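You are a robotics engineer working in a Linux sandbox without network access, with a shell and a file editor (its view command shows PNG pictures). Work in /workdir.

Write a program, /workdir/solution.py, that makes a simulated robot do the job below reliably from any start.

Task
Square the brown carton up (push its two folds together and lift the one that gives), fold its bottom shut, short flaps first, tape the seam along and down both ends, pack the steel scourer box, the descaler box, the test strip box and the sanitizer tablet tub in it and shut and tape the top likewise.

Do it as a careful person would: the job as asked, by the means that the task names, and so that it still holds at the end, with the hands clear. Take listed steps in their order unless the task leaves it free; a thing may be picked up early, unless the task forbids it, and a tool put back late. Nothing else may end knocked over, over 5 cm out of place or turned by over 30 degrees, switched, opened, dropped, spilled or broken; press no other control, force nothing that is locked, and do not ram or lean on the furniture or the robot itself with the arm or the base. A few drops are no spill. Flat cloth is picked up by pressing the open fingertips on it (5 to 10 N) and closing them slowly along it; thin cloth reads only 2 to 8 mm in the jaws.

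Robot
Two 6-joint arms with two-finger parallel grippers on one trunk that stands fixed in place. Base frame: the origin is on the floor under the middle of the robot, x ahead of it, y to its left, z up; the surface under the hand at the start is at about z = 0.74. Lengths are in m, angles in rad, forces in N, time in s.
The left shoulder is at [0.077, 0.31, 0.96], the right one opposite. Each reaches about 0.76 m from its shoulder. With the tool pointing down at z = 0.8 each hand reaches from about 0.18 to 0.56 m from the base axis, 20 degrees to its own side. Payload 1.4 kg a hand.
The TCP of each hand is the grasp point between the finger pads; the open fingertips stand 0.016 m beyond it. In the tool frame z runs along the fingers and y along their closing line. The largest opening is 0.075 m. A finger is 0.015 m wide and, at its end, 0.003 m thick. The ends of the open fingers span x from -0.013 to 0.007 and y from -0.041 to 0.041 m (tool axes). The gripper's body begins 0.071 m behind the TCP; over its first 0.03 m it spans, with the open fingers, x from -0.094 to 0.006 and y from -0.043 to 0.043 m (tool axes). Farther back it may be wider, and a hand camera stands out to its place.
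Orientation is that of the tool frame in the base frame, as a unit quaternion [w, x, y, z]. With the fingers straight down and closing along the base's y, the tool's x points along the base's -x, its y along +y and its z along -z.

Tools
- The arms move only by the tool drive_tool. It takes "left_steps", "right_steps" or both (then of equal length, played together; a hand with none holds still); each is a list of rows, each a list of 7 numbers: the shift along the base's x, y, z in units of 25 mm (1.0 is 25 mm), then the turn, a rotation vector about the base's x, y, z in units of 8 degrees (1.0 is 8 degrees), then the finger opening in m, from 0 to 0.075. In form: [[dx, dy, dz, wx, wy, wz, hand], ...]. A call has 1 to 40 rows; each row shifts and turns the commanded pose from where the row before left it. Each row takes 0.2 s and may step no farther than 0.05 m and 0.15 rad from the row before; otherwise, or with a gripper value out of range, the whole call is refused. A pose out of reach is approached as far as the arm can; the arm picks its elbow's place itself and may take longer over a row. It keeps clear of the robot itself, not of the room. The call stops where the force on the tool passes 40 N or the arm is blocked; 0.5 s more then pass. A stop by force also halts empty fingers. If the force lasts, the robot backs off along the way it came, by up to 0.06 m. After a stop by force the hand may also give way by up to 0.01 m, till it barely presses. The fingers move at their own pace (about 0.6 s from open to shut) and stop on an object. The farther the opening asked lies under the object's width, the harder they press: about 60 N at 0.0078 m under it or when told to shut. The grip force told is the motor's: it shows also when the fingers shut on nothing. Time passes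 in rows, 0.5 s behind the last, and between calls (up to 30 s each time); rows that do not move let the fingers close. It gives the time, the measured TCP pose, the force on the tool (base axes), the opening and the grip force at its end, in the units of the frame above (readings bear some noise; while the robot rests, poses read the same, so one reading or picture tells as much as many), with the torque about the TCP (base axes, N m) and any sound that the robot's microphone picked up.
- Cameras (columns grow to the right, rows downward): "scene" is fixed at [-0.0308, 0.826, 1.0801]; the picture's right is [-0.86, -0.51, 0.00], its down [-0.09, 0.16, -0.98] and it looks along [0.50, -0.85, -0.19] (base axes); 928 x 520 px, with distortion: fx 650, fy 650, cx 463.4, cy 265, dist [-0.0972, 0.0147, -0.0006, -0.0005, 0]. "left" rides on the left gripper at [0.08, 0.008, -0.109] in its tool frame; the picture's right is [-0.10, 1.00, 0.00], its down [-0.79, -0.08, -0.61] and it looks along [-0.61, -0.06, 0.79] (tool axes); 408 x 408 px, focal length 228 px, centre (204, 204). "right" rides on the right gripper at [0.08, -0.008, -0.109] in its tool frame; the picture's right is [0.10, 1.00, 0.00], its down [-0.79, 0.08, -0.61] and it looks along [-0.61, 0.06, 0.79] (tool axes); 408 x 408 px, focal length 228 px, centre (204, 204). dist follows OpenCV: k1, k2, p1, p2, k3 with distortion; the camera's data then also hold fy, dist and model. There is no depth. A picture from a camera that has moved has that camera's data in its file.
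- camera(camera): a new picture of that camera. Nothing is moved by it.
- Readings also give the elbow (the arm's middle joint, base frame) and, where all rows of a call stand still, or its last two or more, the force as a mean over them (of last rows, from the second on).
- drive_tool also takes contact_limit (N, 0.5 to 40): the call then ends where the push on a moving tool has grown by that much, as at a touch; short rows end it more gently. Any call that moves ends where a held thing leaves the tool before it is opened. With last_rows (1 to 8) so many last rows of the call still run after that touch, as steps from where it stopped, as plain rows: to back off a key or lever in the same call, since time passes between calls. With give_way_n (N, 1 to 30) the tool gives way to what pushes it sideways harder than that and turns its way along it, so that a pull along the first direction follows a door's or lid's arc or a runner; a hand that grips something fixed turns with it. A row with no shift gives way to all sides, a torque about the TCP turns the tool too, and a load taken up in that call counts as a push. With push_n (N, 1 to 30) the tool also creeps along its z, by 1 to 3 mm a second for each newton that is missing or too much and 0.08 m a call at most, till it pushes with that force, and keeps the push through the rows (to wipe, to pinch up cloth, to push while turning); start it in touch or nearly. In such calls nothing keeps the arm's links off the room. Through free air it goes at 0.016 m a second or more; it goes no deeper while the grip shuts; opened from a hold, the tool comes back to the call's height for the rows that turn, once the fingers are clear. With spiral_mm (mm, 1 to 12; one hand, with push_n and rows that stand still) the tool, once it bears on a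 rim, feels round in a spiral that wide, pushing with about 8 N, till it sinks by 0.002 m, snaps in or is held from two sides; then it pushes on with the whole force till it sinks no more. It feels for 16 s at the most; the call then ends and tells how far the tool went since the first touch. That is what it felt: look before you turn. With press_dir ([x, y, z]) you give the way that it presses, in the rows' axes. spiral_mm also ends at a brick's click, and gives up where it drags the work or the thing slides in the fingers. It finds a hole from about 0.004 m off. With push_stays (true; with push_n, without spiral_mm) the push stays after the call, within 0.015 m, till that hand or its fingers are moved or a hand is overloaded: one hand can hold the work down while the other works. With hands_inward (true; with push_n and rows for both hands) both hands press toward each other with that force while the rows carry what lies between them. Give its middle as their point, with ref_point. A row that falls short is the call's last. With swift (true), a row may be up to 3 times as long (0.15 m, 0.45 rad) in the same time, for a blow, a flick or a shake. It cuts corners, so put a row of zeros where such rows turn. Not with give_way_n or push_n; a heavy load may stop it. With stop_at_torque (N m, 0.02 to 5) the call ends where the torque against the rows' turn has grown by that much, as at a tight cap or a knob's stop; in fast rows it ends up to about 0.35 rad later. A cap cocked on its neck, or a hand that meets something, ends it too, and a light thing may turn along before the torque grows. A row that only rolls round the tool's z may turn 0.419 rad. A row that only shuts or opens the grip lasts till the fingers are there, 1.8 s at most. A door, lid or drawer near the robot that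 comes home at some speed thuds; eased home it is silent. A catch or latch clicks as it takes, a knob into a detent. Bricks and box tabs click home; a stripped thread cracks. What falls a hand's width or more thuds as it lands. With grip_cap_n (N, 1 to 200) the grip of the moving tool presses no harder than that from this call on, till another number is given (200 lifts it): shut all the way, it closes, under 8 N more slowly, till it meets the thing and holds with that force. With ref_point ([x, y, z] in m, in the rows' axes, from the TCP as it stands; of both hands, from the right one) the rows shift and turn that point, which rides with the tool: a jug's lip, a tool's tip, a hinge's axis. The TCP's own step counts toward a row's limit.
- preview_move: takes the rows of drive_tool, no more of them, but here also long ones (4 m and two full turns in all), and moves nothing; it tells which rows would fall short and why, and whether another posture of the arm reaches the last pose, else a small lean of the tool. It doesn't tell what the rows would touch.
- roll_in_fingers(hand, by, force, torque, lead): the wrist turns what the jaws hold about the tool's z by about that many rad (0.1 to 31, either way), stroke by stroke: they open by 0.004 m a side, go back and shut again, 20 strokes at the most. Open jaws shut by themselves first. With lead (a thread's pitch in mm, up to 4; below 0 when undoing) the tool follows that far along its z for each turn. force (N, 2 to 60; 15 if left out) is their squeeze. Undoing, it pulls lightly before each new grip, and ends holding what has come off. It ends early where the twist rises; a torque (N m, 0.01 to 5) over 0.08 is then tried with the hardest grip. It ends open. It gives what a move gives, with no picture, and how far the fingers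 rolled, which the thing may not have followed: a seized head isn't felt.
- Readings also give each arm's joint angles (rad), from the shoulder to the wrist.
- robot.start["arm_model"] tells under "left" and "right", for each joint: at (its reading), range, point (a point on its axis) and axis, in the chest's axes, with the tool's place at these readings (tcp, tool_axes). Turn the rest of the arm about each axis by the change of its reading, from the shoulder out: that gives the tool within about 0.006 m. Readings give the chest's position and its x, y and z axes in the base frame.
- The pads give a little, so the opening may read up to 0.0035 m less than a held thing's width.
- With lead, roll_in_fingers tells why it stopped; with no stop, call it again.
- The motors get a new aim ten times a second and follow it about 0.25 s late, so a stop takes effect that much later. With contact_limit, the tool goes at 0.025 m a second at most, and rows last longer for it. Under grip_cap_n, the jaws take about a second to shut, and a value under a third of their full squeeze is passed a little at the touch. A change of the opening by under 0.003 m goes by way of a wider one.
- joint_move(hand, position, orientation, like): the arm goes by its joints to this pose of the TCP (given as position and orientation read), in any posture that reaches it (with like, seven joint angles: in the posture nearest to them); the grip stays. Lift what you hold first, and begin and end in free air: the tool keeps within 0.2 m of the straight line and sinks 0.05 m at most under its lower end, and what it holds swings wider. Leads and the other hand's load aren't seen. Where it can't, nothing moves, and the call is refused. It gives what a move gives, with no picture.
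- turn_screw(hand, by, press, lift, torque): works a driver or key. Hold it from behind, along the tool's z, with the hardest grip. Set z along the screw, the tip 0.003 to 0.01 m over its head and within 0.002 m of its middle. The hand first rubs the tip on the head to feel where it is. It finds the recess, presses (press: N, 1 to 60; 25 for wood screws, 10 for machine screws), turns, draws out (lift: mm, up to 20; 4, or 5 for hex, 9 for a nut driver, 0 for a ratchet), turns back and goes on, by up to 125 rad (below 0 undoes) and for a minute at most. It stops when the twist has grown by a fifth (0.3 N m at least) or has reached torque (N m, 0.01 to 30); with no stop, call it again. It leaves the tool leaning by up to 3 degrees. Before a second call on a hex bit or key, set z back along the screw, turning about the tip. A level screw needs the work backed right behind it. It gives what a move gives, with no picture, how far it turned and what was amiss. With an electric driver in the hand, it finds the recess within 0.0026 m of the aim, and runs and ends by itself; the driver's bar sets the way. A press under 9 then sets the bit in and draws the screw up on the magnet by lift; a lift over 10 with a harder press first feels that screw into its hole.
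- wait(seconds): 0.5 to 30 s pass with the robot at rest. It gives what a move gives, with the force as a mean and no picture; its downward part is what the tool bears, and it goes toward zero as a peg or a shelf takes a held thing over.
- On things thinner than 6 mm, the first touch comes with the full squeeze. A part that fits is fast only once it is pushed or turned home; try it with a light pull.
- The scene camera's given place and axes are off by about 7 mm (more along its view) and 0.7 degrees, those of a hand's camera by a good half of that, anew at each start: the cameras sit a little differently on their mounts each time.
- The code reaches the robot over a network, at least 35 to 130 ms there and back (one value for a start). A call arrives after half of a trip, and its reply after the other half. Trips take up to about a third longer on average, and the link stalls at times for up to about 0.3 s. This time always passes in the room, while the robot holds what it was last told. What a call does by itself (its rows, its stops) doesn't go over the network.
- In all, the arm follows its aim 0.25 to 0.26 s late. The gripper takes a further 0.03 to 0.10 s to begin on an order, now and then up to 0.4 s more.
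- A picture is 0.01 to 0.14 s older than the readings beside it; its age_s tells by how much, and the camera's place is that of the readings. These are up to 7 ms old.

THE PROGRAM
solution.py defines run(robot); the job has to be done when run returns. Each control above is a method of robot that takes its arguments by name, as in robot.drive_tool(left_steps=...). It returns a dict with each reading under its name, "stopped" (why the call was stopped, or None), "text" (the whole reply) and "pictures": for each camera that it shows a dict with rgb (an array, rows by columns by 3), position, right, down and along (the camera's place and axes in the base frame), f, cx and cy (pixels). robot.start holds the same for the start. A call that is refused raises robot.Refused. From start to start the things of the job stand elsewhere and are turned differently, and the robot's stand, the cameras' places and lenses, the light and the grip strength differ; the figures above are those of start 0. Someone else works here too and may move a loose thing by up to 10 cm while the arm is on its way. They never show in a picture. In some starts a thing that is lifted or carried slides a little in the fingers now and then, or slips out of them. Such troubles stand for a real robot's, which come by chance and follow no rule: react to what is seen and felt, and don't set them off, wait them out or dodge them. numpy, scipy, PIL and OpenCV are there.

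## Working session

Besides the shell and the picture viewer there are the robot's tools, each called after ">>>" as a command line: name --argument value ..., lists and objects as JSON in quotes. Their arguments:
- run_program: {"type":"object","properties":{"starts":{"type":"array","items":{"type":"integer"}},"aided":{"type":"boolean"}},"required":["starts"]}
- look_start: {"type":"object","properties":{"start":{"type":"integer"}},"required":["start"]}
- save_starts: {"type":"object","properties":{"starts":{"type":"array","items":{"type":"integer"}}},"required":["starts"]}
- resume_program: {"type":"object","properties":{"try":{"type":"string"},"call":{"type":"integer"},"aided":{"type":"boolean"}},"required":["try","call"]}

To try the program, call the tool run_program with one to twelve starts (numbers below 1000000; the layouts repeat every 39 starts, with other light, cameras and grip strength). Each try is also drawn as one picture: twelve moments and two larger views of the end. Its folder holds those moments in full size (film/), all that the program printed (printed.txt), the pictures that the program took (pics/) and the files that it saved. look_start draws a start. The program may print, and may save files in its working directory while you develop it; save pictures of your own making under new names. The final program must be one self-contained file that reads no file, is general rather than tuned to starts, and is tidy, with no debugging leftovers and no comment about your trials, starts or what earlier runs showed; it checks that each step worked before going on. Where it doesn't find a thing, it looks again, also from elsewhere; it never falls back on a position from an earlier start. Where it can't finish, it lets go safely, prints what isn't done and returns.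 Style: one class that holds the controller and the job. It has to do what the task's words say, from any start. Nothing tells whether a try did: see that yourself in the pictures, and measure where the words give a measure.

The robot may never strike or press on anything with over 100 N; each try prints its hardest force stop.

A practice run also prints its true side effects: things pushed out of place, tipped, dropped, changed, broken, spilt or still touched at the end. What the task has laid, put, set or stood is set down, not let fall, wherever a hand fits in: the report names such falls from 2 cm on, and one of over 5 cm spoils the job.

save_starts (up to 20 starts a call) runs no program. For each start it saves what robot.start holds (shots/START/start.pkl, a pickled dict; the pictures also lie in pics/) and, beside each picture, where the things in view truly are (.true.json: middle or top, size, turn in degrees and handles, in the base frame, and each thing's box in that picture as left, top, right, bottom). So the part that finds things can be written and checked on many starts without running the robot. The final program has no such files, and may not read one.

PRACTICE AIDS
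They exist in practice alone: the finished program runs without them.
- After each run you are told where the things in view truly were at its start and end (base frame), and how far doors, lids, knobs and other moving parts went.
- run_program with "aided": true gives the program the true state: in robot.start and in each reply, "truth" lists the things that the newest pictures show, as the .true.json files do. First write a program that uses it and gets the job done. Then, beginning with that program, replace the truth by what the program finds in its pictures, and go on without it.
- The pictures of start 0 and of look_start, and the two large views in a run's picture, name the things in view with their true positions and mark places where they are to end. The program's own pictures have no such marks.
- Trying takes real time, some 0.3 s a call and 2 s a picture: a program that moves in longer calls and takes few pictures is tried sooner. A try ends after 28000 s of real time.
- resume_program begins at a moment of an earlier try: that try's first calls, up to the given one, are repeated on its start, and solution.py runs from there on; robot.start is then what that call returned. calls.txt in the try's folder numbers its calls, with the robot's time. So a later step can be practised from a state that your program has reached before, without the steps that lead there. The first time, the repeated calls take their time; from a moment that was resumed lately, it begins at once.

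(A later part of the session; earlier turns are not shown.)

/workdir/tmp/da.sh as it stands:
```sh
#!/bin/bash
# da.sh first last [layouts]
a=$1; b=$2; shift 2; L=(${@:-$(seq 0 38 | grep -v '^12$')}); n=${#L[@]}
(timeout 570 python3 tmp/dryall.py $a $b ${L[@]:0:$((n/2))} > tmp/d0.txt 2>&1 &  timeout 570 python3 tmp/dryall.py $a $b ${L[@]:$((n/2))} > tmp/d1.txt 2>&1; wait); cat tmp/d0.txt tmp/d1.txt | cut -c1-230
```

```bash
cd /workdir; cat src/e_tape.py; cat src/z_dev.py
```

```text
    # ------------------------------------------------------------------ the tape gun

    def park(self, *hands):
        goals = {hand: rad([25 * SIDE[hand], 0, 78, 72, 0, 0]) for hand in hands}
        if not all(np.allclose(self.aim[hand], q) for hand, q in goals.items()):
            self.travel(**{hand: dict(q=q) for hand, q in goals.items()})

    def note_gun(self, pose):
        self.gun = pose
        self.obstacles['gun'] = gun_slabs(*pose)

    def gun_is_at(self, pose, within):
        return np.linalg.norm((self.gun - pose)[:2]) < within and np.cos(self.gun[2] - pose[2]) > np.cos(rad(13))

    def over_gun(self, grasp, pose, back):
        (point, R), (x, y, yaw) = grasp, pose
        return dict(p=[x, y, TABLE + GUN_HEIGHT] + rz(yaw) @ (point - back * R[:, 2]), R=rz(yaw) @ R)

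    def take_gun(self, grasp):
        for _ in range(3):
            believed = self.gun
            self.travel(right=dict(self.over_gun(grasp, believed, 0.07), w=OPEN))
            self.find_gun(believed, [self.look('right')])
            if np.linalg.norm(self.aimed('right')[0] - self.over_gun(grasp, self.gun, 0.07)['p']) < 0.02 and abs(self.gun[2] - believed[2]) < 0.15:
                break
        else:
            raise Failed('the tape gun is not where it was')
        if self.gun_home is None:
            self.gun_home = self.gun
        self.move(0.015, right=[dict(self.over_gun(grasp, self.gun, back), w=0.06) for back in (0.05, 0)])
        self.settle('right', within=0.0015, tries=3)
        self.move(rows=3, right=dict(w=0))
        if abs(self.reply['right_width'] - HANDLE_WIDTH) > 0.004:
            self.move(rows=3, right=dict(w=0.06))
            raise Failed("the tape gun's handle is not in the fingers")
        point, R = self.grasp = grasp
        self.payload['right'] = GUN_WEIGHT, R.T @ (GUN_MIDDLE - point)
        self.held['right'] = np.c_[(GUN_BALLS[:, :3] - point) @ R, GUN_BALLS[:, 3]]
        del self.obstacles['gun']
        self.move(0.01, right=dict(p=self.aimed('right')[0] + 0.05 * UP))

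    def put_gun(self, pose):
        if not len(self.held['right']):
            self.take_gun(TO_CARRY)
        down = self.over_gun(self.grasp, pose, 0)
        self.travel(right=dict(down, p=down['p'] + 0.05 * UP))
        self.move(0.008, right=dict(down, p=down['p'] - 0.002 * UP))
        self.unload('right')
        self.move(rows=3, right={})
        self.move(rows=3, right=dict(w=0.06))
        self.note_gun(pose)
        self.move(0.02, right=self.over_gun(self.grasp, pose, 0.08))

    def stand_gun(self):
        """Lay the gun aside, turned so that the hand can take it for taping."""
        middle, u, _ = self.carton_axes()
        place = np.array([max(0.38, self.edge + 0.1), min(-0.575, middle[1] + 0.205 * u[1] - 0.145), 0])
        x, y, _ = self.outward('right', place)
        self.gun_stand = place + [0, 0, np.arctan2(y, x) + rad(82)]
        self.put_gun(self.gun_stand)

    def ready_gun(self):
        """Have the gun in the hand as for taping, also after it has slipped out."""
        if not len(self.held['right']):
            if not self.gun_is_at(self.gun_stand, 0.04):
                self.put_gun(self.gun_stand)
            self.take_gun(TO_TAPE)

    def seam(self):
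        """The middle of the shut flaps' upper face, and the direction along the seam to the left."""
        middle, u, _ = self.carton_axes()
        return middle + (HEIGHT + BOARD) / 2 * UP, -u

    def rolling(self, along, height, push=(0, 0), steep=82):
        """The waypoint that has the gun's roller there, measured from the seam's middle, pushing along the seam and down."""
        top, way = self.seam()
        point, R = self.grasp
        c, s = np.cos(rad(steep)), np.sin(rad(steep))
        gun = np.c_[-c * way - s * UP, c * UP - s * way, np.cross(UP, way)]
        return dict(p=top + along * way + height * UP + (0.002 + self.aside) * gun[:, 2], R=gun @ R, at=R.T @ (ROLLER - point), F=push[0] * way - push[1] * UP)

    def hold_flaps(self):
        """Two left fingertips press the long flaps shut near their left end."""
        top, way = self.seam()
        end = upper_end(self.carton)
        #        height, push, flap angle, opening
        stages = ((0.075, 0, 53, 0.066), (0.043, 0, 56, 0.066), (0.026, 6, 69, 0.05), (0.012, 8, 81, 0.042), (-0.001, 9, 91, 0.04))
        models = [self.model(**{end: pairs(angle, 90)}) for _, _, angle, _ in stages]

        def plan(dip, swing):
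            return dict(left=[dict(p=top + 0.09 * way + height * UP, R=pointing(-way, dip, swing), w=opening, at=TIP, F=-push * UP, way=-UP, avoid=there)
                              for (height, push, _, opening), there in zip(stages, models)])

        paths = self.planned(plan, [45, 0], [4, 5], but=['carton'])
        self.approach(paths)
        self.follow(paths, 1, 2)
        if not self.push(paths, 2, within=0.004):
            raise Failed('the long flaps do not go down')
        self.note_carton(**{end: pairs(90, 90)})

    def back_carton(self):
        """One left fingertip on the top and one on the left wall keep the carton from sliding and from rearing."""
        top, way = self.seam()
        there = self.model()
        wall_tip = TIP + [0, OPEN / 2, 0]

        def plan(swing, tilt):
            R = turn(rad(tilt) * way) @ pointing(-way, 73, swing, -90)
            corner = top + END * way - OPEN * abs(R[2, 1]) * UP
            return dict(left=[dict(p=corner + gap * way + lift * UP, R=R, w=OPEN, at=wall_tip, avoid=there)
                              for gap, lift in ((0.015, 0.055), (0.015, 0.004), (0, 0))])

        paths = self.planned(plan, [0, 0], [5, 15], but=['carton'])
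        self.approach(paths)
        self.follow(paths, 1, step=0.008)
        self.move(left=dict(F=-5 * UP, at=TIP - [0, OPEN / 2, 0]))

    def lift_left(self):
        self.move(left=dict(F=np.zeros(3)))
        self.move(0.02, left=dict(p=self.aimed('left')[0] + 0.02 * self.seam()[1] + 0.05 * UP))

    def tape_seam(self):
        """Roll tape from the right end of the seam to beyond its middle, and tear it off. The left hand holds flaps that are not shut yet."""
        self.ready_gun()
        loose = self.carton[upper_end(self.carton)][::2].min() < rad(75)
        if loose:
            self.hold_flaps()
        self.travel(right=self.rolling(-0.115, 0.05))
        self.move(0.008, right=[self.rolling(-0.115, ROLLER_RADIUS), self.rolling(-0.115, ROLLER_RADIUS, (0, 8))])
        for along in (-0.08, -0.035, 0.018):
            self.move(0.006, right=self.rolling(along, ROLLER_RADIUS, (0.5, 8)))
        self.move(0.01, right=[self.rolling(0.018, ROLLER_RADIUS), self.rolling(0.013, 0.04)])
        self.move(0.02, right=self.rolling(-0.08, 0.07))
        if loose:
            self.lift_left()
        if not self.find_tape()[:6].all():
            raise Failed('tape is missing on the seam')

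    def tape_end(self):
        """Roll tape up the right wall, round its edge and on to the seam, tear it off and lay the gun aside."""
        r, way = ROLLER_RADIUS, self.seam()[1]
        self.ready_gun()
        self.back_carton()
        self.travel(right=self.rolling(-END - r - 0.03, -0.065))
        self.move(0.008, right=self.rolling(-END - r, -0.065))
        #        along the seam, height, push along the seam and down
        stages = ((-END - r, -0.065, 7, 0), (-END - r, -0.035, 7, 0), (-END - r, -0.001, 7, 0), (-END - r + 0.004, 0.011, 3, 0),
                  (-END + 0.004, r, 0.5, 1), (-END + 0.008, r, 0.5, 7.5), (-END + 0.05, r, 0.5, 7.5), (-END + 0.05, r, 0, 0))
        rips = self.rips
        for along, height, *push in stages:
            self.move(0.006, right=self.rolling(along, height, push), left=dict(F=-0.9 * push[0] * way - 5 * UP, at=TIP))
        self.move(0.015, right=[self.rolling(-END + 0.04, 0.05), self.rolling(-END - 0.04, 0.07)])
        self.lift_left()
        if self.rips == rips:
            raise Failed('no tape has run off on the end wall')
        self.put_gun(self.gun_stand)
        views = self.look_at(self.seam()[0] - END * way - 0.03 * UP, right=END_VIEW)
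        self.find_carton()
        top, way = self.seam()
        if not shows_tape(views, top - END * way - np.outer([0.015, 0.028, 0.041], UP), np.cross(UP, way)).all():
            raise Failed('tape is missing on the end wall')

import pickle, os, sys, traceback, time
np.set_printoptions(precision=4, suppress=True, linewidth=200)
LOG = open('log.txt', 'a', buffering=1) if not globals().get('OFFLINE') else open(os.devnull, 'w')
def mm(v): return np.round(np.asarray(v) * 1e3).astype(int).tolist()
def dg(v): return np.round(np.degrees(v)).astype(int).tolist()
class Spy:
    def __init__(s, r, n): s.r = r; s.n = n; s.start = r.start; s.Refused = r.Refused; s.last = []; s.t = 0
    def __getattr__(s, k):
        def f(**kw):
            o = getattr(s.r, k)(**kw); s.n += 1; s.t = o.get('t', s.t)
            if k == 'camera': s.last.append(o)
            else:
                s.last = []
                extra = [l for l in o['text'].split('\n') if not l.startswith(('left_', 'right_', 't:', 'chest', 'stops so far', 'stopped in', 'left joints', 'right joints'))]
                extra = [l for l in extra if 'heard' not in l or re.sub(r'heard|rip|snap|at|[^a-z]', '', l)]
                if extra or o['stopped']: print('  >>', s.n, o['stopped'] or '', *extra, file=LOG)
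            return o
        return f
def caller(k=2):
    f = sys._getframe(k)
    while f.f_code.co_name in ('follow', 'persist', 'look_at', '<listcomp>', 'approach', 'look', 'planned', 'choose', 'f'): f = f.f_back
    return f.f_code.co_name
class Dev(CartonJob):
    dry = False; trust = True; hover = False
    def grips(s, h): return s.dry or CartonJob.grips(s, h)
    def note(s, *a): print('  ', s.robot.n, *[mm(x) if isinstance(x, np.ndarray) else x for x in a], file=LOG)
    def ck(s, name):
        d = {k: v for k, v in s.__dict__.items() if k not in ('robot', 'lacks')}
        if not s.dry: pickle.dump((s.robot.n, d), open(f'ck_{name}.pkl', 'wb'))
        print('CK', name, s.robot.n, 't=%.0f' % s.robot.t, file=LOG)
    def things(s): return {t['name'].replace('brown carton', 'bc'): t for o in s.robot.last for t in o.get('truth', [])}
    def snap(s, *cams):
        for c in cams: s.robot.camera(camera=c)
        return s.things()
    def look(s, hand):
        if s.dry: return dict(hand=hand)
        v = CartonJob.look(s, hand); T = {t['name'].replace('brown carton', 'bc'): t for t in s.robot.last[-1].get('truth', [])}
        d = {k: x for k, x in v.items() if k not in ('chroma', 'hidden', 'rgb')}
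        pickle.dump(dict(d, png=cv2.imencode('.png', v['rgb'])[1], truth=T, carton=dict(s.carton), errors=s.errors, gunpose=s.gun, items=dict(s.items), grasp=s.grasp, tag=caller(), n=s.robot.n), open('view_%04d.pkl' % s.robot.n, 'wb')); return v
    def st(s, tag, *hands, at=(0, 0, 0)):
        for h in hands:
            p, R = s.pose(h, at); p1, R1 = s.aimed(h, at)
            s.note(tag, h[0], p, 'e', p - p1, dg(turn_vector(R @ R1.T)), 'F', s.reply[h + '_wrist_force'], 'w', s.reply[h + '_width'])
    def follow(s, paths, first=0, last=None, step=0.015):
        CartonJob.follow(s, paths, first, last, step)
        if not s.dry: s.note(caller(), first, last, *[x for h, p in paths.items() for at in [p[first:last][-1].get('at', (0, 0, 0))] for x in (h[0], s.pose(h, at)[0] - s.aimed(h, at)[0])])
    def push(s, paths, first=0, last=None, **k):
        n = s.robot.n; ok = CartonJob.push(s, paths, first, last, **k)
        if not s.dry: s.note('push', ok, s.robot.n - n, 'calls', *[x for h, p in paths.items() for to in [p[first:last][-1]] for x in (h[0], s.pose(h, to['at'])[0] - to['p'], np.round(s.wrench[h][:3], 1).tolist())])
        return ok
    def approach(s, paths):
        CartonJob.approach(s, paths)
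        if s.hover and not s.dry: s.look('left')
    def choose(s, plan, usual, *a, **k):
        t = time.time(); x, worst = CartonJob.choose(s, plan, usual, *a, **k); name = getattr(plan, 'func', plan).__qualname__.split('.')[1]
        s.worst = getattr(s, 'worst', {}); why = s.why(plan(*x), k.get('but', a[1] if len(a) > 1 else ())) if worst > .6 else ''
        if name != 'plan_carry': s.worst[name] = max(s.worst.get(name, (0, '')), (worst, why)) if name != 'plan_squaring' else (worst, why + ' %d' % (s.__dict__.setdefault('nsq', []).append(1) or len(s.nsq)))
        if name not in ('travel', 'plan_carry', 'look_at', 'hold_flaps', 'back_carton') or worst > .7 and name != 'plan_carry' or worst < .9 and name == 'plan_carry': s.note('plan', name, *(['%.3g' % v for v in x] if name != 'travel' else []), '| %.2f %.1fs' % (worst, time.time() - t), why)
        return x, worst
    def why(s, paths, but):
        s.shortfalls(paths, s.slabs(*but))
        out = [(l.max(), f'{k if isinstance(k, str) else k[0][0] + " " + k[1]} {[int(i) for i in np.unravel_index(l.argmax(), l.shape)]}') for k, l in s.lacks.items() if l.size]
        return '; '.join('%s %.1f' % (n, v) for v, n in sorted(out)[::-1][:2])
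    def attempt(s, step, *a):
        def logged(*a):
            try: step(*a)
            except Failed as e: s.note('FAILED', step.__name__, e, [(f.name, f.lineno) for f in traceback.extract_tb(e.__traceback__)][1:]); print(s.robot.n, step.__name__, end=' '); raise
        return CartonJob.attempt(s, logged, *a)
    def true_carton(s, T):
        c = dict(s.carton); p = None
        for a, b in (('bc left wall', 'bc right wall'), ('bc', 'bc back wall')):
            if a in T and b in T: p = (np.array(T[a]['centre']) + T[b]['centre']) / 2
        if p is None or 'bc' not in T: return None
        yaw = rad(T['bc']['yaw']); c.update(x=p[0], y=p[1], yaw=yaw + np.pi * np.round((c['yaw'] - yaw) / np.pi), z=p[2])
        for n in ('left', 'right'):
            if f'bc {n} wall' in T: c['corner'] = rad(T[f'bc {n} wall']['now'])
        for end in ('bottom', 'top'):
            f = lambda *ns: [T[f'bc {n} {end} flap']['now'] for n in ns if f'bc {n} {end} flap' in T]
            c[end] = pairs(*[np.mean(f(*ns) or [np.degrees(c[end][k])]) for k, ns in enumerate((('front', 'back'), ('left', 'right')))])
        return c
    def make_out_carton(s, views, otherwise):
        if s.dry: return True
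        t = time.process_time(); was = dict(s.carton); ok = CartonJob.make_out_carton(s, views, otherwise); t = time.process_time() - t; got = dict(s.carton); s.carton = was
        T = s.snap('scene') if s.robot.last and 'truth' in s.robot.last[-1] else {}; c = s.true_carton(T); s.carton = got
        end = upper_end(s.carton); s.note('carton', ok, int(s.info[0]), float(s.info[1]), '%.1fs' % t, 'at', mm([got['x'], got['y']]), dg([got['yaw'], got['roll'], got['corner']]), dg(got[end]), 'moved', mm([got['x'] - was['x'], got['y'] - was['y']]), dg(got['yaw'] - was['yaw']))
        if c:
            z = c.pop('z'); pickle.dump((T, c, [otherwise]), open('true_%04d.pkl' % s.robot.n, 'wb'))
            s.note('   true: err', mm([got['x'] - c['x'], got['y'] - c['y']]), dg([got['yaw'] - c['yaw'], got['corner'] - c['corner']]), 'z', mm(z - carton_model(**c)[::3].mean((0, 1))[2]), {n[3:].replace(' flap', '').replace('bottom', 'b'): round(t['now']) for n, t in sorted(T.items()) if t.get('now', 0) > 3 and n not in ('bc back wall', 'bc right wall')})
            if not s.trust:
                c['roll'] = min([was['roll']] + [o['roll'] for o in otherwise if 'roll' in o], key=lambda r: abs(z - carton_model(**dict(c, roll=r))[::3].mean((0, 1))[2]))
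                s.note_carton(**c); return True
        return ok
    def find_tape(s):
        t = CartonJob.find_tape(s); s.note('tape', ''.join('#' if x else '.' for x in t)); return t
    def find_packed(s):
        if s.dry: m, u, v = s.carton_axes(); s.look_at(np.r_[m[:2], TABLE + 0.03], right=INSIDE_VIEW); s.unpacked.pop(0); return
        CartonJob.find_packed(s); m, u, v = s.carton_axes()
        s.note('inside: unpacked', [n[:4] for n in s.unpacked], *[x for n, t in s.things().items() if n in ITEMS and n not in s.unpacked for x in (n[:4], (t['centre'] - m) @ np.c_[u, v], mm(t['centre'][2] - TABLE), t['tilt'])])
    def make_out_gun(s, views, near):
        if s.dry: return True
        ok = CartonJob.make_out_gun(s, views, near); t = s.things().get('red tape gun')
        s.note('gun', ok, caller(3), *([s.gun[:2], dg(s.gun[2]), 'moved', s.gun[:2] - near[:2]] if ok else []), *(['err', s.gun[:2] - t['centre'][:2], dg(s.gun[2] - rad(t['yaw'])), 'tilt', t['tilt']] if ok and t else []))
        return ok
    def make_out_item(s, views, name, **k):
        if s.dry: return True
        was = s.items.get(name); ok = CartonJob.make_out_item(s, views, name, **k); t = s.things().get(name)
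        if ok and s.items[name] is not was or caller() == 'carry_item':
            p, yaw, size = s.items[name]
            s.note('item', name[:8], ok, caller(), p[:2], dg(yaw), 'SIDE' * (size != ITEMS[name]), *(['moved', (p - was[0])[:2]] if was else []), *(['err', p[:2] - t['centre'][:2], round((np.degrees(yaw) - t['yaw'] + 90) % 180 - 90)] if t else []))
        return ok
    def move(s, *a, **k):
        n = s.rips; CartonJob.move(s, *a, **k); c = caller()
        if c in ('tape_seam', 'tape_end') and not s.dry and isinstance(k.get('right'), dict):
            to = k['right']; top, way = s.seam(); ax = np.c_[way, np.cross(UP, way), UP]
            s.note(c, (to['p'] - top) @ ax, 'e', (s.pose('right', to['at'])[0] - to['p']) @ ax, 'l', (s.pose('left', TIP)[0] - s.aimed('left', TIP)[0]) @ ax, 'w', s.reply['right_width'], 'rips', s.rips - n)
        if s.dry and c in ('tape_seam', 'tape_end'): s.rips += 1
    def chain(s, first=0, last=None):
        for k, (name, step, *a) in list(enumerate(s.stages()))[first:last]:
            s.stage = name; print('==', k, name, file=LOG); step(*a); s.ck(k + 1)
def which(j):
    p = j.robot.start['right_position']
    return min(range(39), key=lambda k: np.abs(np.subtract(pickle.load(open(f'/workdir/shots/{k}/start.pkl', 'rb'))['right_position'], p)).sum())
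def Rx(d): return rx(rad(d))
def Ry(d): return ry(rad(d))
def Rz(d): return rz(rad(d))
def A(*x): return np.array(x, float)
def run(robot):
    n = 0; d = None
    if RESUME: n, d = pickle.load(open('/workdir/runs/%s/ck_%s.pkl' % RESUME, 'rb'))
    j = Dev(Spy(robot, n))
    if d: j.__dict__.update(d); j.reply = robot.start if 'left_position' in robot.start else j.reply
    try: script(j); print('done', j.robot.n)
    except Exception as e: print(traceback.format_exc(), file=LOG); print('END', j.robot.n, getattr(j, 'stage', ''), repr(e))
```

```bash
cd /workdir; sed -n 1,110p src/a_head.py
```

```text
import contextlib
import functools
import itertools
import re

import cv2
import numpy as np
from scipy.ndimage import binary_fill_holes, map_coordinates
from scipy.optimize import least_squares
from scipy.spatial.transform import Rotation

SIDE = {'left': 1, 'right': -1}
TABLE = 0.74
UP = np.array([0, 0, 1.0])
DOWN = np.diag([-1.0, 1, -1])
CORNERS = np.array(list(itertools.product((0, 1.0), repeat=3)))

# Arm: link frames, joint limits, joint stiffness (N m / rad) and the lag that friction causes (rad).
FLANGE = np.array([[0, 0, 1], [0, 1, 0], [-1, 0, 0.0]])
WRIST_TO_TCP = np.array([0.044, 0, 0.1663])
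LOW = np.array([-2.5, -1.536, 0.3, -1.536, -1.536, -2.059])
HIGH = np.array([2.5, 2.059, 3.054, 1.536, 1.536, 2.059])
LEVER = np.array([0.45, 0.45, 0.35, 0.25, 0.18, 0.06])
STIFFNESS = np.array([80, 80, 80, 10, 10, 10.0])
LAG = np.radians([0.22, 0.1, 0.62, 0.8, 0.8, 0.72])
OPEN = 0.075
TIP = np.array([0.005, 0, 0.016])
OUTER_TIP = TIP - [0, OPEN / 2, 0]
CAMERA = np.array([0.08, 0, -0.109])

# Views of the flat carton that tell most about each arm's errors: distance, dip, swing and roll.
SURVEY = {'right': ((0.44, 55, -40, 40), (0.34, 40, -50, -60), (0.34, 70, -10, 50), (0.38, 45, 30, 80), (0.42, 40, 45, 10)),
          'left': ((0.44, 45, -20, -80), (0.42, 40, 25, -70), (0.26, 45, 20, 30), (0.42, 40, -40, 30), (0.44, 55, -55, 40))}

# Balls (x, y, z, radius) that cover one finger, from its pad outward, and the rest of the hand.
FINGER_BALLS = np.array([(-3, 2, 11, 5), (-3, 3, 0, 7), (-5, 6, -18, 11), (-25, 5, -18, 9), (-7, 8, -38, 14), (-30, 8, -38, 14), (-50, 6, -40, 10),
                         (-8, 11, -60, 15), (-35, 11, -60, 15), (-62, 10, -58, 13), (-85, 10, -60, 11)]) / 1000
HAND_BALLS = np.array([*itertools.product((-77, -44, -11), (-27, 0, 27), [-85], [19]), (-44, 0, -115, 33), (-44, 0, -145, 33),
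                       (-44, 0, -180, 34), (15, 0, -125, 10), (40, 0, -125, 10), (62, 0, -125, 10), (87, 0, -120, 21)]) / 1000
TOOL_BALLS = np.r_[FINGER_BALLS, FINGER_BALLS * [1, -1, 1, 1], HAND_BALLS]

# Outlines of the open fingertips in the right hand's picture (px), and the points that they start from.
TIP_OUTLINES = (np.array([(-21, 25), (-3, 0), (0, 0), (2, 2), (3, 12), (1, 27)], float),
                np.array([(-7, 27), (-7, 11), (-3.5, 1.5), (-1, 0), (2, 0.5), (16, 25)], float))
TIP_POINTS = np.array([[0.0068, -0.0385, 0.0145], [0.0066, 0.0397, 0.0145]])
HAND_OUTLINE = np.array([(142, 165), (110, 195), (45, 243), (2, 300), (60, 408), (340, 408), (385, 298), (272, 176),
                         (252, 180), (252, 300), (205, 300), (195, 272), (143, 268), (151, 185)], float)

# Views of the squared carton, tried in turn, of its inside and of its right end.
CARTON_VIEWS = (dict(left=(0.45, 42, -25, -70), right=(0.41, 40, 0, 0)), dict(left=(0.45, 50, -10, 0), right=(0.36, 48, 25, -20)))
INSIDE_VIEW, END_VIEW = (0.33, 88, 0, 0), (0.25, 45, 60, 0)

# Carton: inner length and width, height of the long walls, flap length, board thickness.
LENGTH, WIDTH, HEIGHT, FLAP, BOARD = 0.24, 0.17, 0.112, 0.086, 0.0035
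END, FLANK = LENGTH / 2 + BOARD, WIDTH / 2 + BOARD

WORK_SPOT = np.array([0.39, -0.2, -1.3])

# Things to pack: their size, and their place in the carton, along and across it. The short flaps pass over the low ones.
ITEMS = {'steel scourer box': (0.095, 0.055, 0.045), 'descaler box': (0.09, 0.05, 0.036), 'test strip box': (0.075, 0.04, 0.026),
         'sanitizer tablet tub': (0.05, 0.05, 0.045)}
BERTHS = dict(zip(ITEMS, ((0, 0.031), (-0.074, -0.036), (0.081, -0.038), (0.0075, -0.035))))

# Hue (degrees), saturation, and how strictly other hues are left out.
COLOURS = {'card': (35, 0.36, 0.8), 'gun': (2, 0.8, 1.6), 'floor': (15, 0.4, 2.5),
           **dict(zip(ITEMS, ((218, 0.45, 1), (134, 0.25, 0.7), (49, 0.75, 1.5), (-10, 0.6, 1.6))))}

# Tape gun, in its own axes: x from the handle to the nose, z up as it lies.
GUN_HEIGHT, GUN_WEIGHT, GUN_MIDDLE, HANDLE_WIDTH = 0.029, 4.5, np.array([0.02, 0, 0]), 0.022
ROLL, ROLLER, ROLLER_RADIUS = np.array([0.0376, 0.0077, 0]), np.array([0.1405, -0.05, 0]), 0.013
GUN_BALLS = np.array([(-138, -17, 0, 18), (-105, -17, 0, 18), (-70, -17, 0, 18), (-35, -17, 0, 18), (105, -35, 0, 28),
                      *[(37 + 32 * np.cos(a), 7.5 + 32 * np.sin(a), 0, 29) for a in np.arange(6) * np.pi / 3],
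                      (140, -50, 15, 14), (140, -50, -15, 14), (127, -25, 15, 14), (127, -25, -15, 14)]) / 1000


def turn(vector):
    return Rotation.from_rotvec(np.asarray(vector, float)).as_matrix()


def turn_vector(matrix):
    return Rotation.from_matrix(matrix).as_rotvec()


def axis_turn(axis, angle):
    R = np.zeros(np.shape(angle) + (3, 3))
    i, k = (axis + 1) % 3, (axis + 2) % 3
    R[..., axis, axis] = 1
    R[..., i, i] = R[..., k, k] = np.cos(angle)
    R[..., k, i] = np.sin(angle)
    R[..., i, k] = -R[..., k, i]
    return R


rx, ry, rz = (functools.partial(axis_turn, axis) for axis in range(3))


def rad(degrees):
    return np.radians(degrees)


def unit(v):
    return np.asarray(v, float) / np.linalg.norm(v)


def heading(a):
    return np.array([np.cos(a), np.sin(a), 0])


def frame(z, x):
    """The orientation with this z axis whose x axis is nearest to the given one."""
```

```bash
cd /workdir; cat tmp/dryall.py; cat tmp/hd.py; tmp/da.sh 1 5 0 1 2 5 8 13 16 19 30 32
```

```text
exec(open('/workdir/tmp/hd.py').read())
# dryall.py first last layouts...
first,last=map(int,sys.argv[1:3]); ks=list(map(int,sys.argv[3:]))
if len(ks)==1: LOG=sys.stdout
def shows_tape(views,points,across): return np.ones(len(points),bool)
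class D(Dev):
    def look_at(s,*a,**k):
        try: return Dev.look_at(s,*a,**k)
        except Failed: print('(no look',k,end=') '); raise
    def attempt(s,step,*a):
        try: step(*a)
        except Failed:
            if step.__name__!='stand_up' or getattr(s,'once',0): raise
            s.once=1; print('(carry)',end=' '); return False
        return True
    def shift_ahead(s): x=Dev.shift_ahead(s); print('shift',mm(x),end=' '); return x
    def draw_nearer(s,name):
        Dev.draw_nearer(s,name); print('(draw',name[:4],end=') ')
        p,yaw,sz=s.items[name]; o=s.outward('left',p); rel=(yaw-np.arctan2(o[1],o[0])+np.pi/2)%np.pi-np.pi/2; s.note_item(name,p-.03*o,yaw-np.sign(rel)*rad(35),sz)
for k in ks:
    j=dryjob(k,D); t=time.time(); j.worst={}; print(k,end=' ')
    try:
        if first>2:
            j.chain(1,2); j.squared=True; x,y,yaw=j.work_spot(); j.note_carton(x=x,y=y,yaw=yaw,corner=np.pi/2,roll=-np.pi if first<7 else -2*np.pi,bottom=pairs(0,0) if first<5 else pairs(90,90))
            if first==6: j.note_carton(roll=-np.pi)
            if first>7: j.unpacked=[]; [j.obstacles.pop(n) for n in ITEMS]
        if os.environ.get('OFF'): j.note_carton(x=j.carton['x']+.055,y=j.carton['y']+.02,yaw=j.carton['yaw']+.1)
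        j.chain(first,last); out='ok'
    except Failed as e: out=f'FAIL {j.stage}: {e} '+str([f.name for f in traceback.extract_tb(e.__traceback__)][2:])
    print(out,'spot',mm([j.carton['x'],j.carton['y']]),dg(j.carton['yaw']),'%.0fs sim %.0f'%(time.time()-t,j.robot.t),*[f'| {n} {w:.1f} {y}' for n,(w,y) in j.worst.items() if w>.7],flush=True)
import os; os.environ["OPENBLAS_NUM_THREADS"]="1"
import sys,glob
RESUME=None; OFFLINE=True
exec(compile(''.join(open(f).read() for f in sorted(glob.glob('/workdir/src/[a-z]_*.py'))),'/workdir/tmp/all.py','exec')); open('/workdir/tmp/all.py','w').write(''.join(open(f).read() for f in sorted(glob.glob('/workdir/src/[a-z]_*.py'))))
class R0: start=pickle.load(open('/workdir/shots/8/start.pkl','rb'))
L=pickle.load(open('/workdir/tmp/lay.pkl','rb'))
def parked(j):
    for h in SIDE: j.aim[h]=rad([25*SIDE[h],0,78,72,0,0])
def gripped():
    f=sys._getframe()
    while f:
        if f.f_code.co_name=='take_gun': return .022
        if 'size' in f.f_locals and f.f_code.co_name=='carry_item': return f.f_locals['size'][1]
        f=f.f_back
    return 0.
class Fake:
    Refused=RuntimeError; time=0
    def __init__(s,k=8): s.start=pickle.load(open(f'/workdir/shots/{k}/start.pkl','rb'))
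    def state(s):
        o=dict(s.start,stopped=None,text='t:',t=s.time); J=s.J
        for h,sd in SIDE.items():
            a=J.aim[h]; g=-sd; o[h+'_joint angles']=[g*a[0],a[1],0,a[2],a[3],np.pi/2-g*a[4],g*a[5]]; o[h+'_width']=max(J.opening[h],gripped())
        return o
    def drive_tool(s,**k): s.time+=.6+.2*max(len(v) for n,v in k.items() if 'steps' in n); return s.state()
    def wait(s,seconds): s.time+=seconds; return s.state()
    def joint_move(s,**k): return s.state()
    def camera(s,camera): return s.start
def dryjob(k,cls=None):
    r=Fake(k); j=r.J=(cls or Dev)(Spy(r,0)); j.dry=True; T=L[k]; parked(j); j.reply=r.state()
    for h in SIDE: j.command[h]=forward(h,j.aim[h])[:2]
    x,y=T['m'][:2]; j.note_carton(x=x,y=y,yaw=rad(T['yaw']),roll=-np.pi/2,corner=rad(2),bottom=np.zeros(4),top=np.zeros(4))
    for n in ITEMS: j.note_item(n,A(*T[n]['centre'][:2],TABLE),rad(T[n]['yaw']),ITEMS[n])
    g=T.get('red tape gun',{}); j.note_gun(A(*g['centre'][:2],rad(g['yaw'])) if 'centre' in g else A(x+.04,y-.28,0))
    t=T.get('blue tea towel',{}); j.edge=max(.162,t['centre'][0]-.192 if 'centre' in t else x-.2); j.obstacles['leaflet']=leaflet(max(x+.25,.575),y-.03,-np.pi/2)
    return j
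0 shift 0 ok spot [399, -200] -74 11s sim 147
1 shift 43 ok spot [390, -200] -74 14s sim 151 | travel 0.9 l platform [11, 15] 0.9; l posts [11, 42] 0.3 | stand_up 0.9 l platform [0, 15] 0.9; l things [2, 13] 0.8
2 shift 27 ok spot [390, -200] -74 14s sim 149 | stand_up 0.7 l things [2, 13] 0.7; l platform [0, 15] 0.7
5 shift 0 ok spot [396, -181] -78 11s sim 149
8 shift 0 ok spot [390, -200] -74 13s sim 146 | stand_up 0.7 l things [2, 13] 0.7; l platform [0, 18] 0.7
13 shift 37 ok spot [390, -200] -74 13s sim 149 | travel 0.9 l platform [11, 15] 0.9; l posts [11, 44] 0.5 | stand_up 0.9 l things [2, 13] 0.9; l platform [0, 15] 0.9
16 shift 0 ok spot [413, -226] -74 15s sim 148
19 shift 0 ok spot [390, -200] -74 14s sim 150 | travel 0.7 l platform [11, 19] 0.7; l things [4, 11] 0.0 | stand_up 0.7 l platform [0, 19] 0.7; l things [2, 15] 0.3
30 shift 0 (carry) ok spot [390, -200] -74 16s sim 179 | travel 0.9 l platform [11, 15] 0.9; l posts [11, 21] 0.6 | stand_up 1.5 l posts [0, 33] 1.5; l platform [0, 13] 1.0
32 shift 34 (carry) ok spot [390, -200] -74 17s sim 174 | travel 0.9 l platform [11, 15] 0.9; l posts [11, 21] 0.6 | stand_up 1.5 l posts [0, 21] 1.5; l platform [0, 13] 1.0
```

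```bash
cd /workdir; awk '/== 5/,0' runs/070_start16/log.txt | cut -c1-200 | head -60; cat tmp/v4.py; ls runs/070_start16/ | grep view | tail -8
```

```text
== 5 taping its bottom
   110 gun True take_gun [378, -581] 40 moved [-2, -6] err [-6, -1] -2 tilt 0
   115 hold_flaps 1 2 l [-2, -1, -1]
   118 push True 3 calls l [-4, 5, -1] [0.0, 0.0, -7.5]
   121 tape_seam [-80, 2, 13] e [-9, -2, 0] l [6, 2, -1] w 0.0218 rips 1
   122 tape_seam [-35, 2, 13] e [-6, -3, 0] l [6, 2, -1] w 0.0218 rips 1
   123 tape_seam [18, 2, 13] e [-5, -4, 1] l [6, 2, -1] w 0.0218 rips 2
   125 tape_seam [-80, 2, 70] e [-2, -5, 4] l [6, 2, -1] w 0.0218 rips 0
   130 carton True 0 0.97 0.7s at [432, -208] [-71, -180, 89] [89, 90, 90, 90] moved [-2, -2] 0
   130    true: err [1, 0] [0, 1] z -1 {'back b': 90, 'front b': 90, 'left b': 98, 'left wall': 88, 'right b': 91}
   130 tape #######....
   132 back_carton 1 None l [-1, 2, -1]
   135 tape_end [-136, 2, -65] e [-2, -1, 1] l [4, 1, -3] w 0.0218 rips 0
   136 tape_end [-136, 2, -65] e [5, -1, 0] l [1, 2, -2] w 0.0218 rips 0
   137 tape_end [-136, 2, -35] e [7, 1, -10] l [1, 2, -2] w 0.0218 rips 1
   138 tape_end [-136, 2, -1] e [7, 3, -5] l [1, 2, -2] w 0.0218 rips 1
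   139 tape_end [-132, 2, 11] e [6, -4, -1] l [1, 1, -1] w 0.0218 rips 0
   140 tape_end [-120, 2, 13] e [3, -6, 3] l [2, 1, -2] w 0.0218 rips 0
   141 tape_end [-115, 2, 13] e [1, -2, 0] l [2, 1, -2] w 0.0218 rips 1
   142 tape_end [-73, 2, 13] e [-3, -1, 0] l [2, 1, -2] w 0.0218 rips 1
   143 tape_end [-73, 2, 13] e [-3, -3, 3] l [2, 1, -2] w 0.0218 rips 0
   157 carton True 0 0.93 0.3s at [432, -208] [-72, -180, 88] [88, 90, 88, 90] moved [1, 0] -1
   157    true: err [2, 0] [-1, 0] z -1 {'back b': 90, 'front b': 90, 'left b': 98, 'left wall': 88, 'right b': 91}
   157 plan turn_round 42.2 -26.6 -52 49.4 2.16 -19.5 49 28.4 21.6 54.5 17.7 58.5 | 0.18 0.8s 
   159 turn_round 1 None l [1, 1, -4] r [2, 0, 0]
   163 carton True 0 0.91 0.4s at [438, -208] [41, -180, 88] [92, 90, 89, 90] moved [6, 0] 4
   163    true: err [3, 3] [0, 0] z -1 {'back b': 90, 'front b': 90, 'left b': 98, 'left wall': 88, 'right b': 91}
   163 plan turn_round 39.4 -37.2 -19.9 44 -25.8 -11.4 44.9 39.9 12.1 47.4 55.6 28 | 0.29 0.8s 
   165 turn_round 1 None l [-1, -2, -3] r [3, 2, 2]
   169 carton True 0 0.88 0.3s at [454, -206] [115, -180, 88] [90, 90, 90, 90] moved [16, 1] 7
   169    true: err [2, 2] [0, 0] z -1 {'back b': 90, 'front b': 90, 'left b': 98, 'left wall': 88, 'right b': 91}
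   169 plan carry_carton 28.4 54 30.7 -46.7 14.9 35 -45 0 | 0.05 0.2s 
   171 carry_carton 1 2 l [-1, 5, -5] r [-1, -1, -6]
   172 carry_carton 2 4 l [0, 1, 6] r [4, -4, -3]
   173 carry_carton 4 9 l [5, 2, 3] r [7, -3, 2]
   174 carry_carton 9 12 l [-2, 0, -7] r [-1, 2, -1]
   175 carry_carton 12 None l [-1, -3, 2] r [1, 0, -1]
   179 carton True 0 0.91 0.3s at [418, -224] [-74, -180, 88] [92, 90, 91, 90] moved [5, -2] 1
   179    true: err [1, 2] [-1, 0] z -1 {'back b': 90, 'front b': 90, 'left b': 98, 'left wall': 88, 'right b': 91}
   181 gun True take_gun [385, -577] 40 moved [5, -2] err [-6, -1] -1 tilt 0
   190 tape_seam [-80, 2, 13] e [-11, -5, 1] l [-1, 1, 1] w 0.0218 rips 1
   191 tape_seam [-35, 2, 13] e [-5, -6, 2] l [-1, 1, 1] w 0.0218 rips 1
   192 tape_seam [18, 2, 13] e [-4, -5, 2] l [-1, 1, 1] w 0.0218 rips 1
   194 tape_seam [-80, 2, 70] e [-6, -7, 4] l [-1, 1, 1] w 0.0218 rips 0
   197 carton True 0 0.93 0.8s at [420, -225] [-73, -180, 88] [91, 90, 91, 90] moved [2, -1] 0
   197    true: err [3, 1] [0, 0] z -1 {'back b': 90, 'front b': 90, 'left b': 98, 'left wall': 88, 'right b': 91}
   197 tape ###########
   199 back_carton 1 None l [-1, 2, 0]
   202 tape_end [-136, 2, -65] e [-3, -4, 2] l [3, 0, -2] w 0.0218 rips 0
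   203 tape_end [-136, 2, -65] e [4, -2, 0] l [0, 2, 0] w 0.0218 rips 0
   204 tape_end [-136, 2, -35] e [5, 0, -8] l [0, 2, -1] w 0.0218 rips 1
   205 tape_end [-136, 2, -1] e [5, 2, -4] l [0, 2, -1] w 0.0218 rips 1
   206 tape_end [-132, 2, 11] e [7, -5, 2] l [1, 1, -2] w 0.0218 rips 0
   207 tape_end [-120, 2, 13] e [4, -6, 4] l [2, 0, -2] w 0.0218 rips 0
   208 tape_end [-116, 2, 13] e [-1, -3, 1] l [2, 0, -2] w 0.0218 rips 1
   209 tape_end [-74, 2, 13] e [-6, -1, 1] l [2, 0, -2] w 0.0218 rips 1
   210 tape_end [-74, 2, 13] e [-6, -3, 4] l [2, 0, -2] w 0.0218 rips 0
  >> 214 stopped in row 25 (right hand): the held thing left the tool; the commanded pose is now the measured one heard: thud
   216 FAILED tape_end a move was stopped (stopped in row 25 (right hand): the held thing left the tool; the commanded pose is now the measured one) [('tape_end', 1525), ('put_gun', 1415), ('travel', 
   224 carton True 0 0.88 1.0s at [420, -225] [-74, -180, 88] [88, 90, 89, 90] moved [0, -1] 0
exec(open('/workdir/tmp/ds.py').read())
ims=[]
for a in sys.argv[1:]:
    run,n=a.split(':'); v=load(f'runs/{run}/view_{int(n):04d}.pkl'); im=flip(v['rgb']); cv2.putText(im,a[4:]+' '+v['tag'],(5,20),0,.6,(255,255,0),2); ims.append(im)
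    print(a,{k[:8]:(mm(t['centre']),t['yaw'],t.get('tilt')) for k,t in v['truth'].items() if k in ITEMS or 'gun' in k})
ims+= [0*ims[0]]*(-len(ims)%4)
cv2.imwrite('tmp/o.png',np.vstack([np.hstack(ims[k:k+4]) for k in range(0,len(ims),4)])[...,::-1])
view_0267.pkl
view_0269.pkl
view_0271.pkl
view_0273.pkl
view_0278.pkl
view_0280.pkl
view_0282.pkl
view_0284.pkl
```

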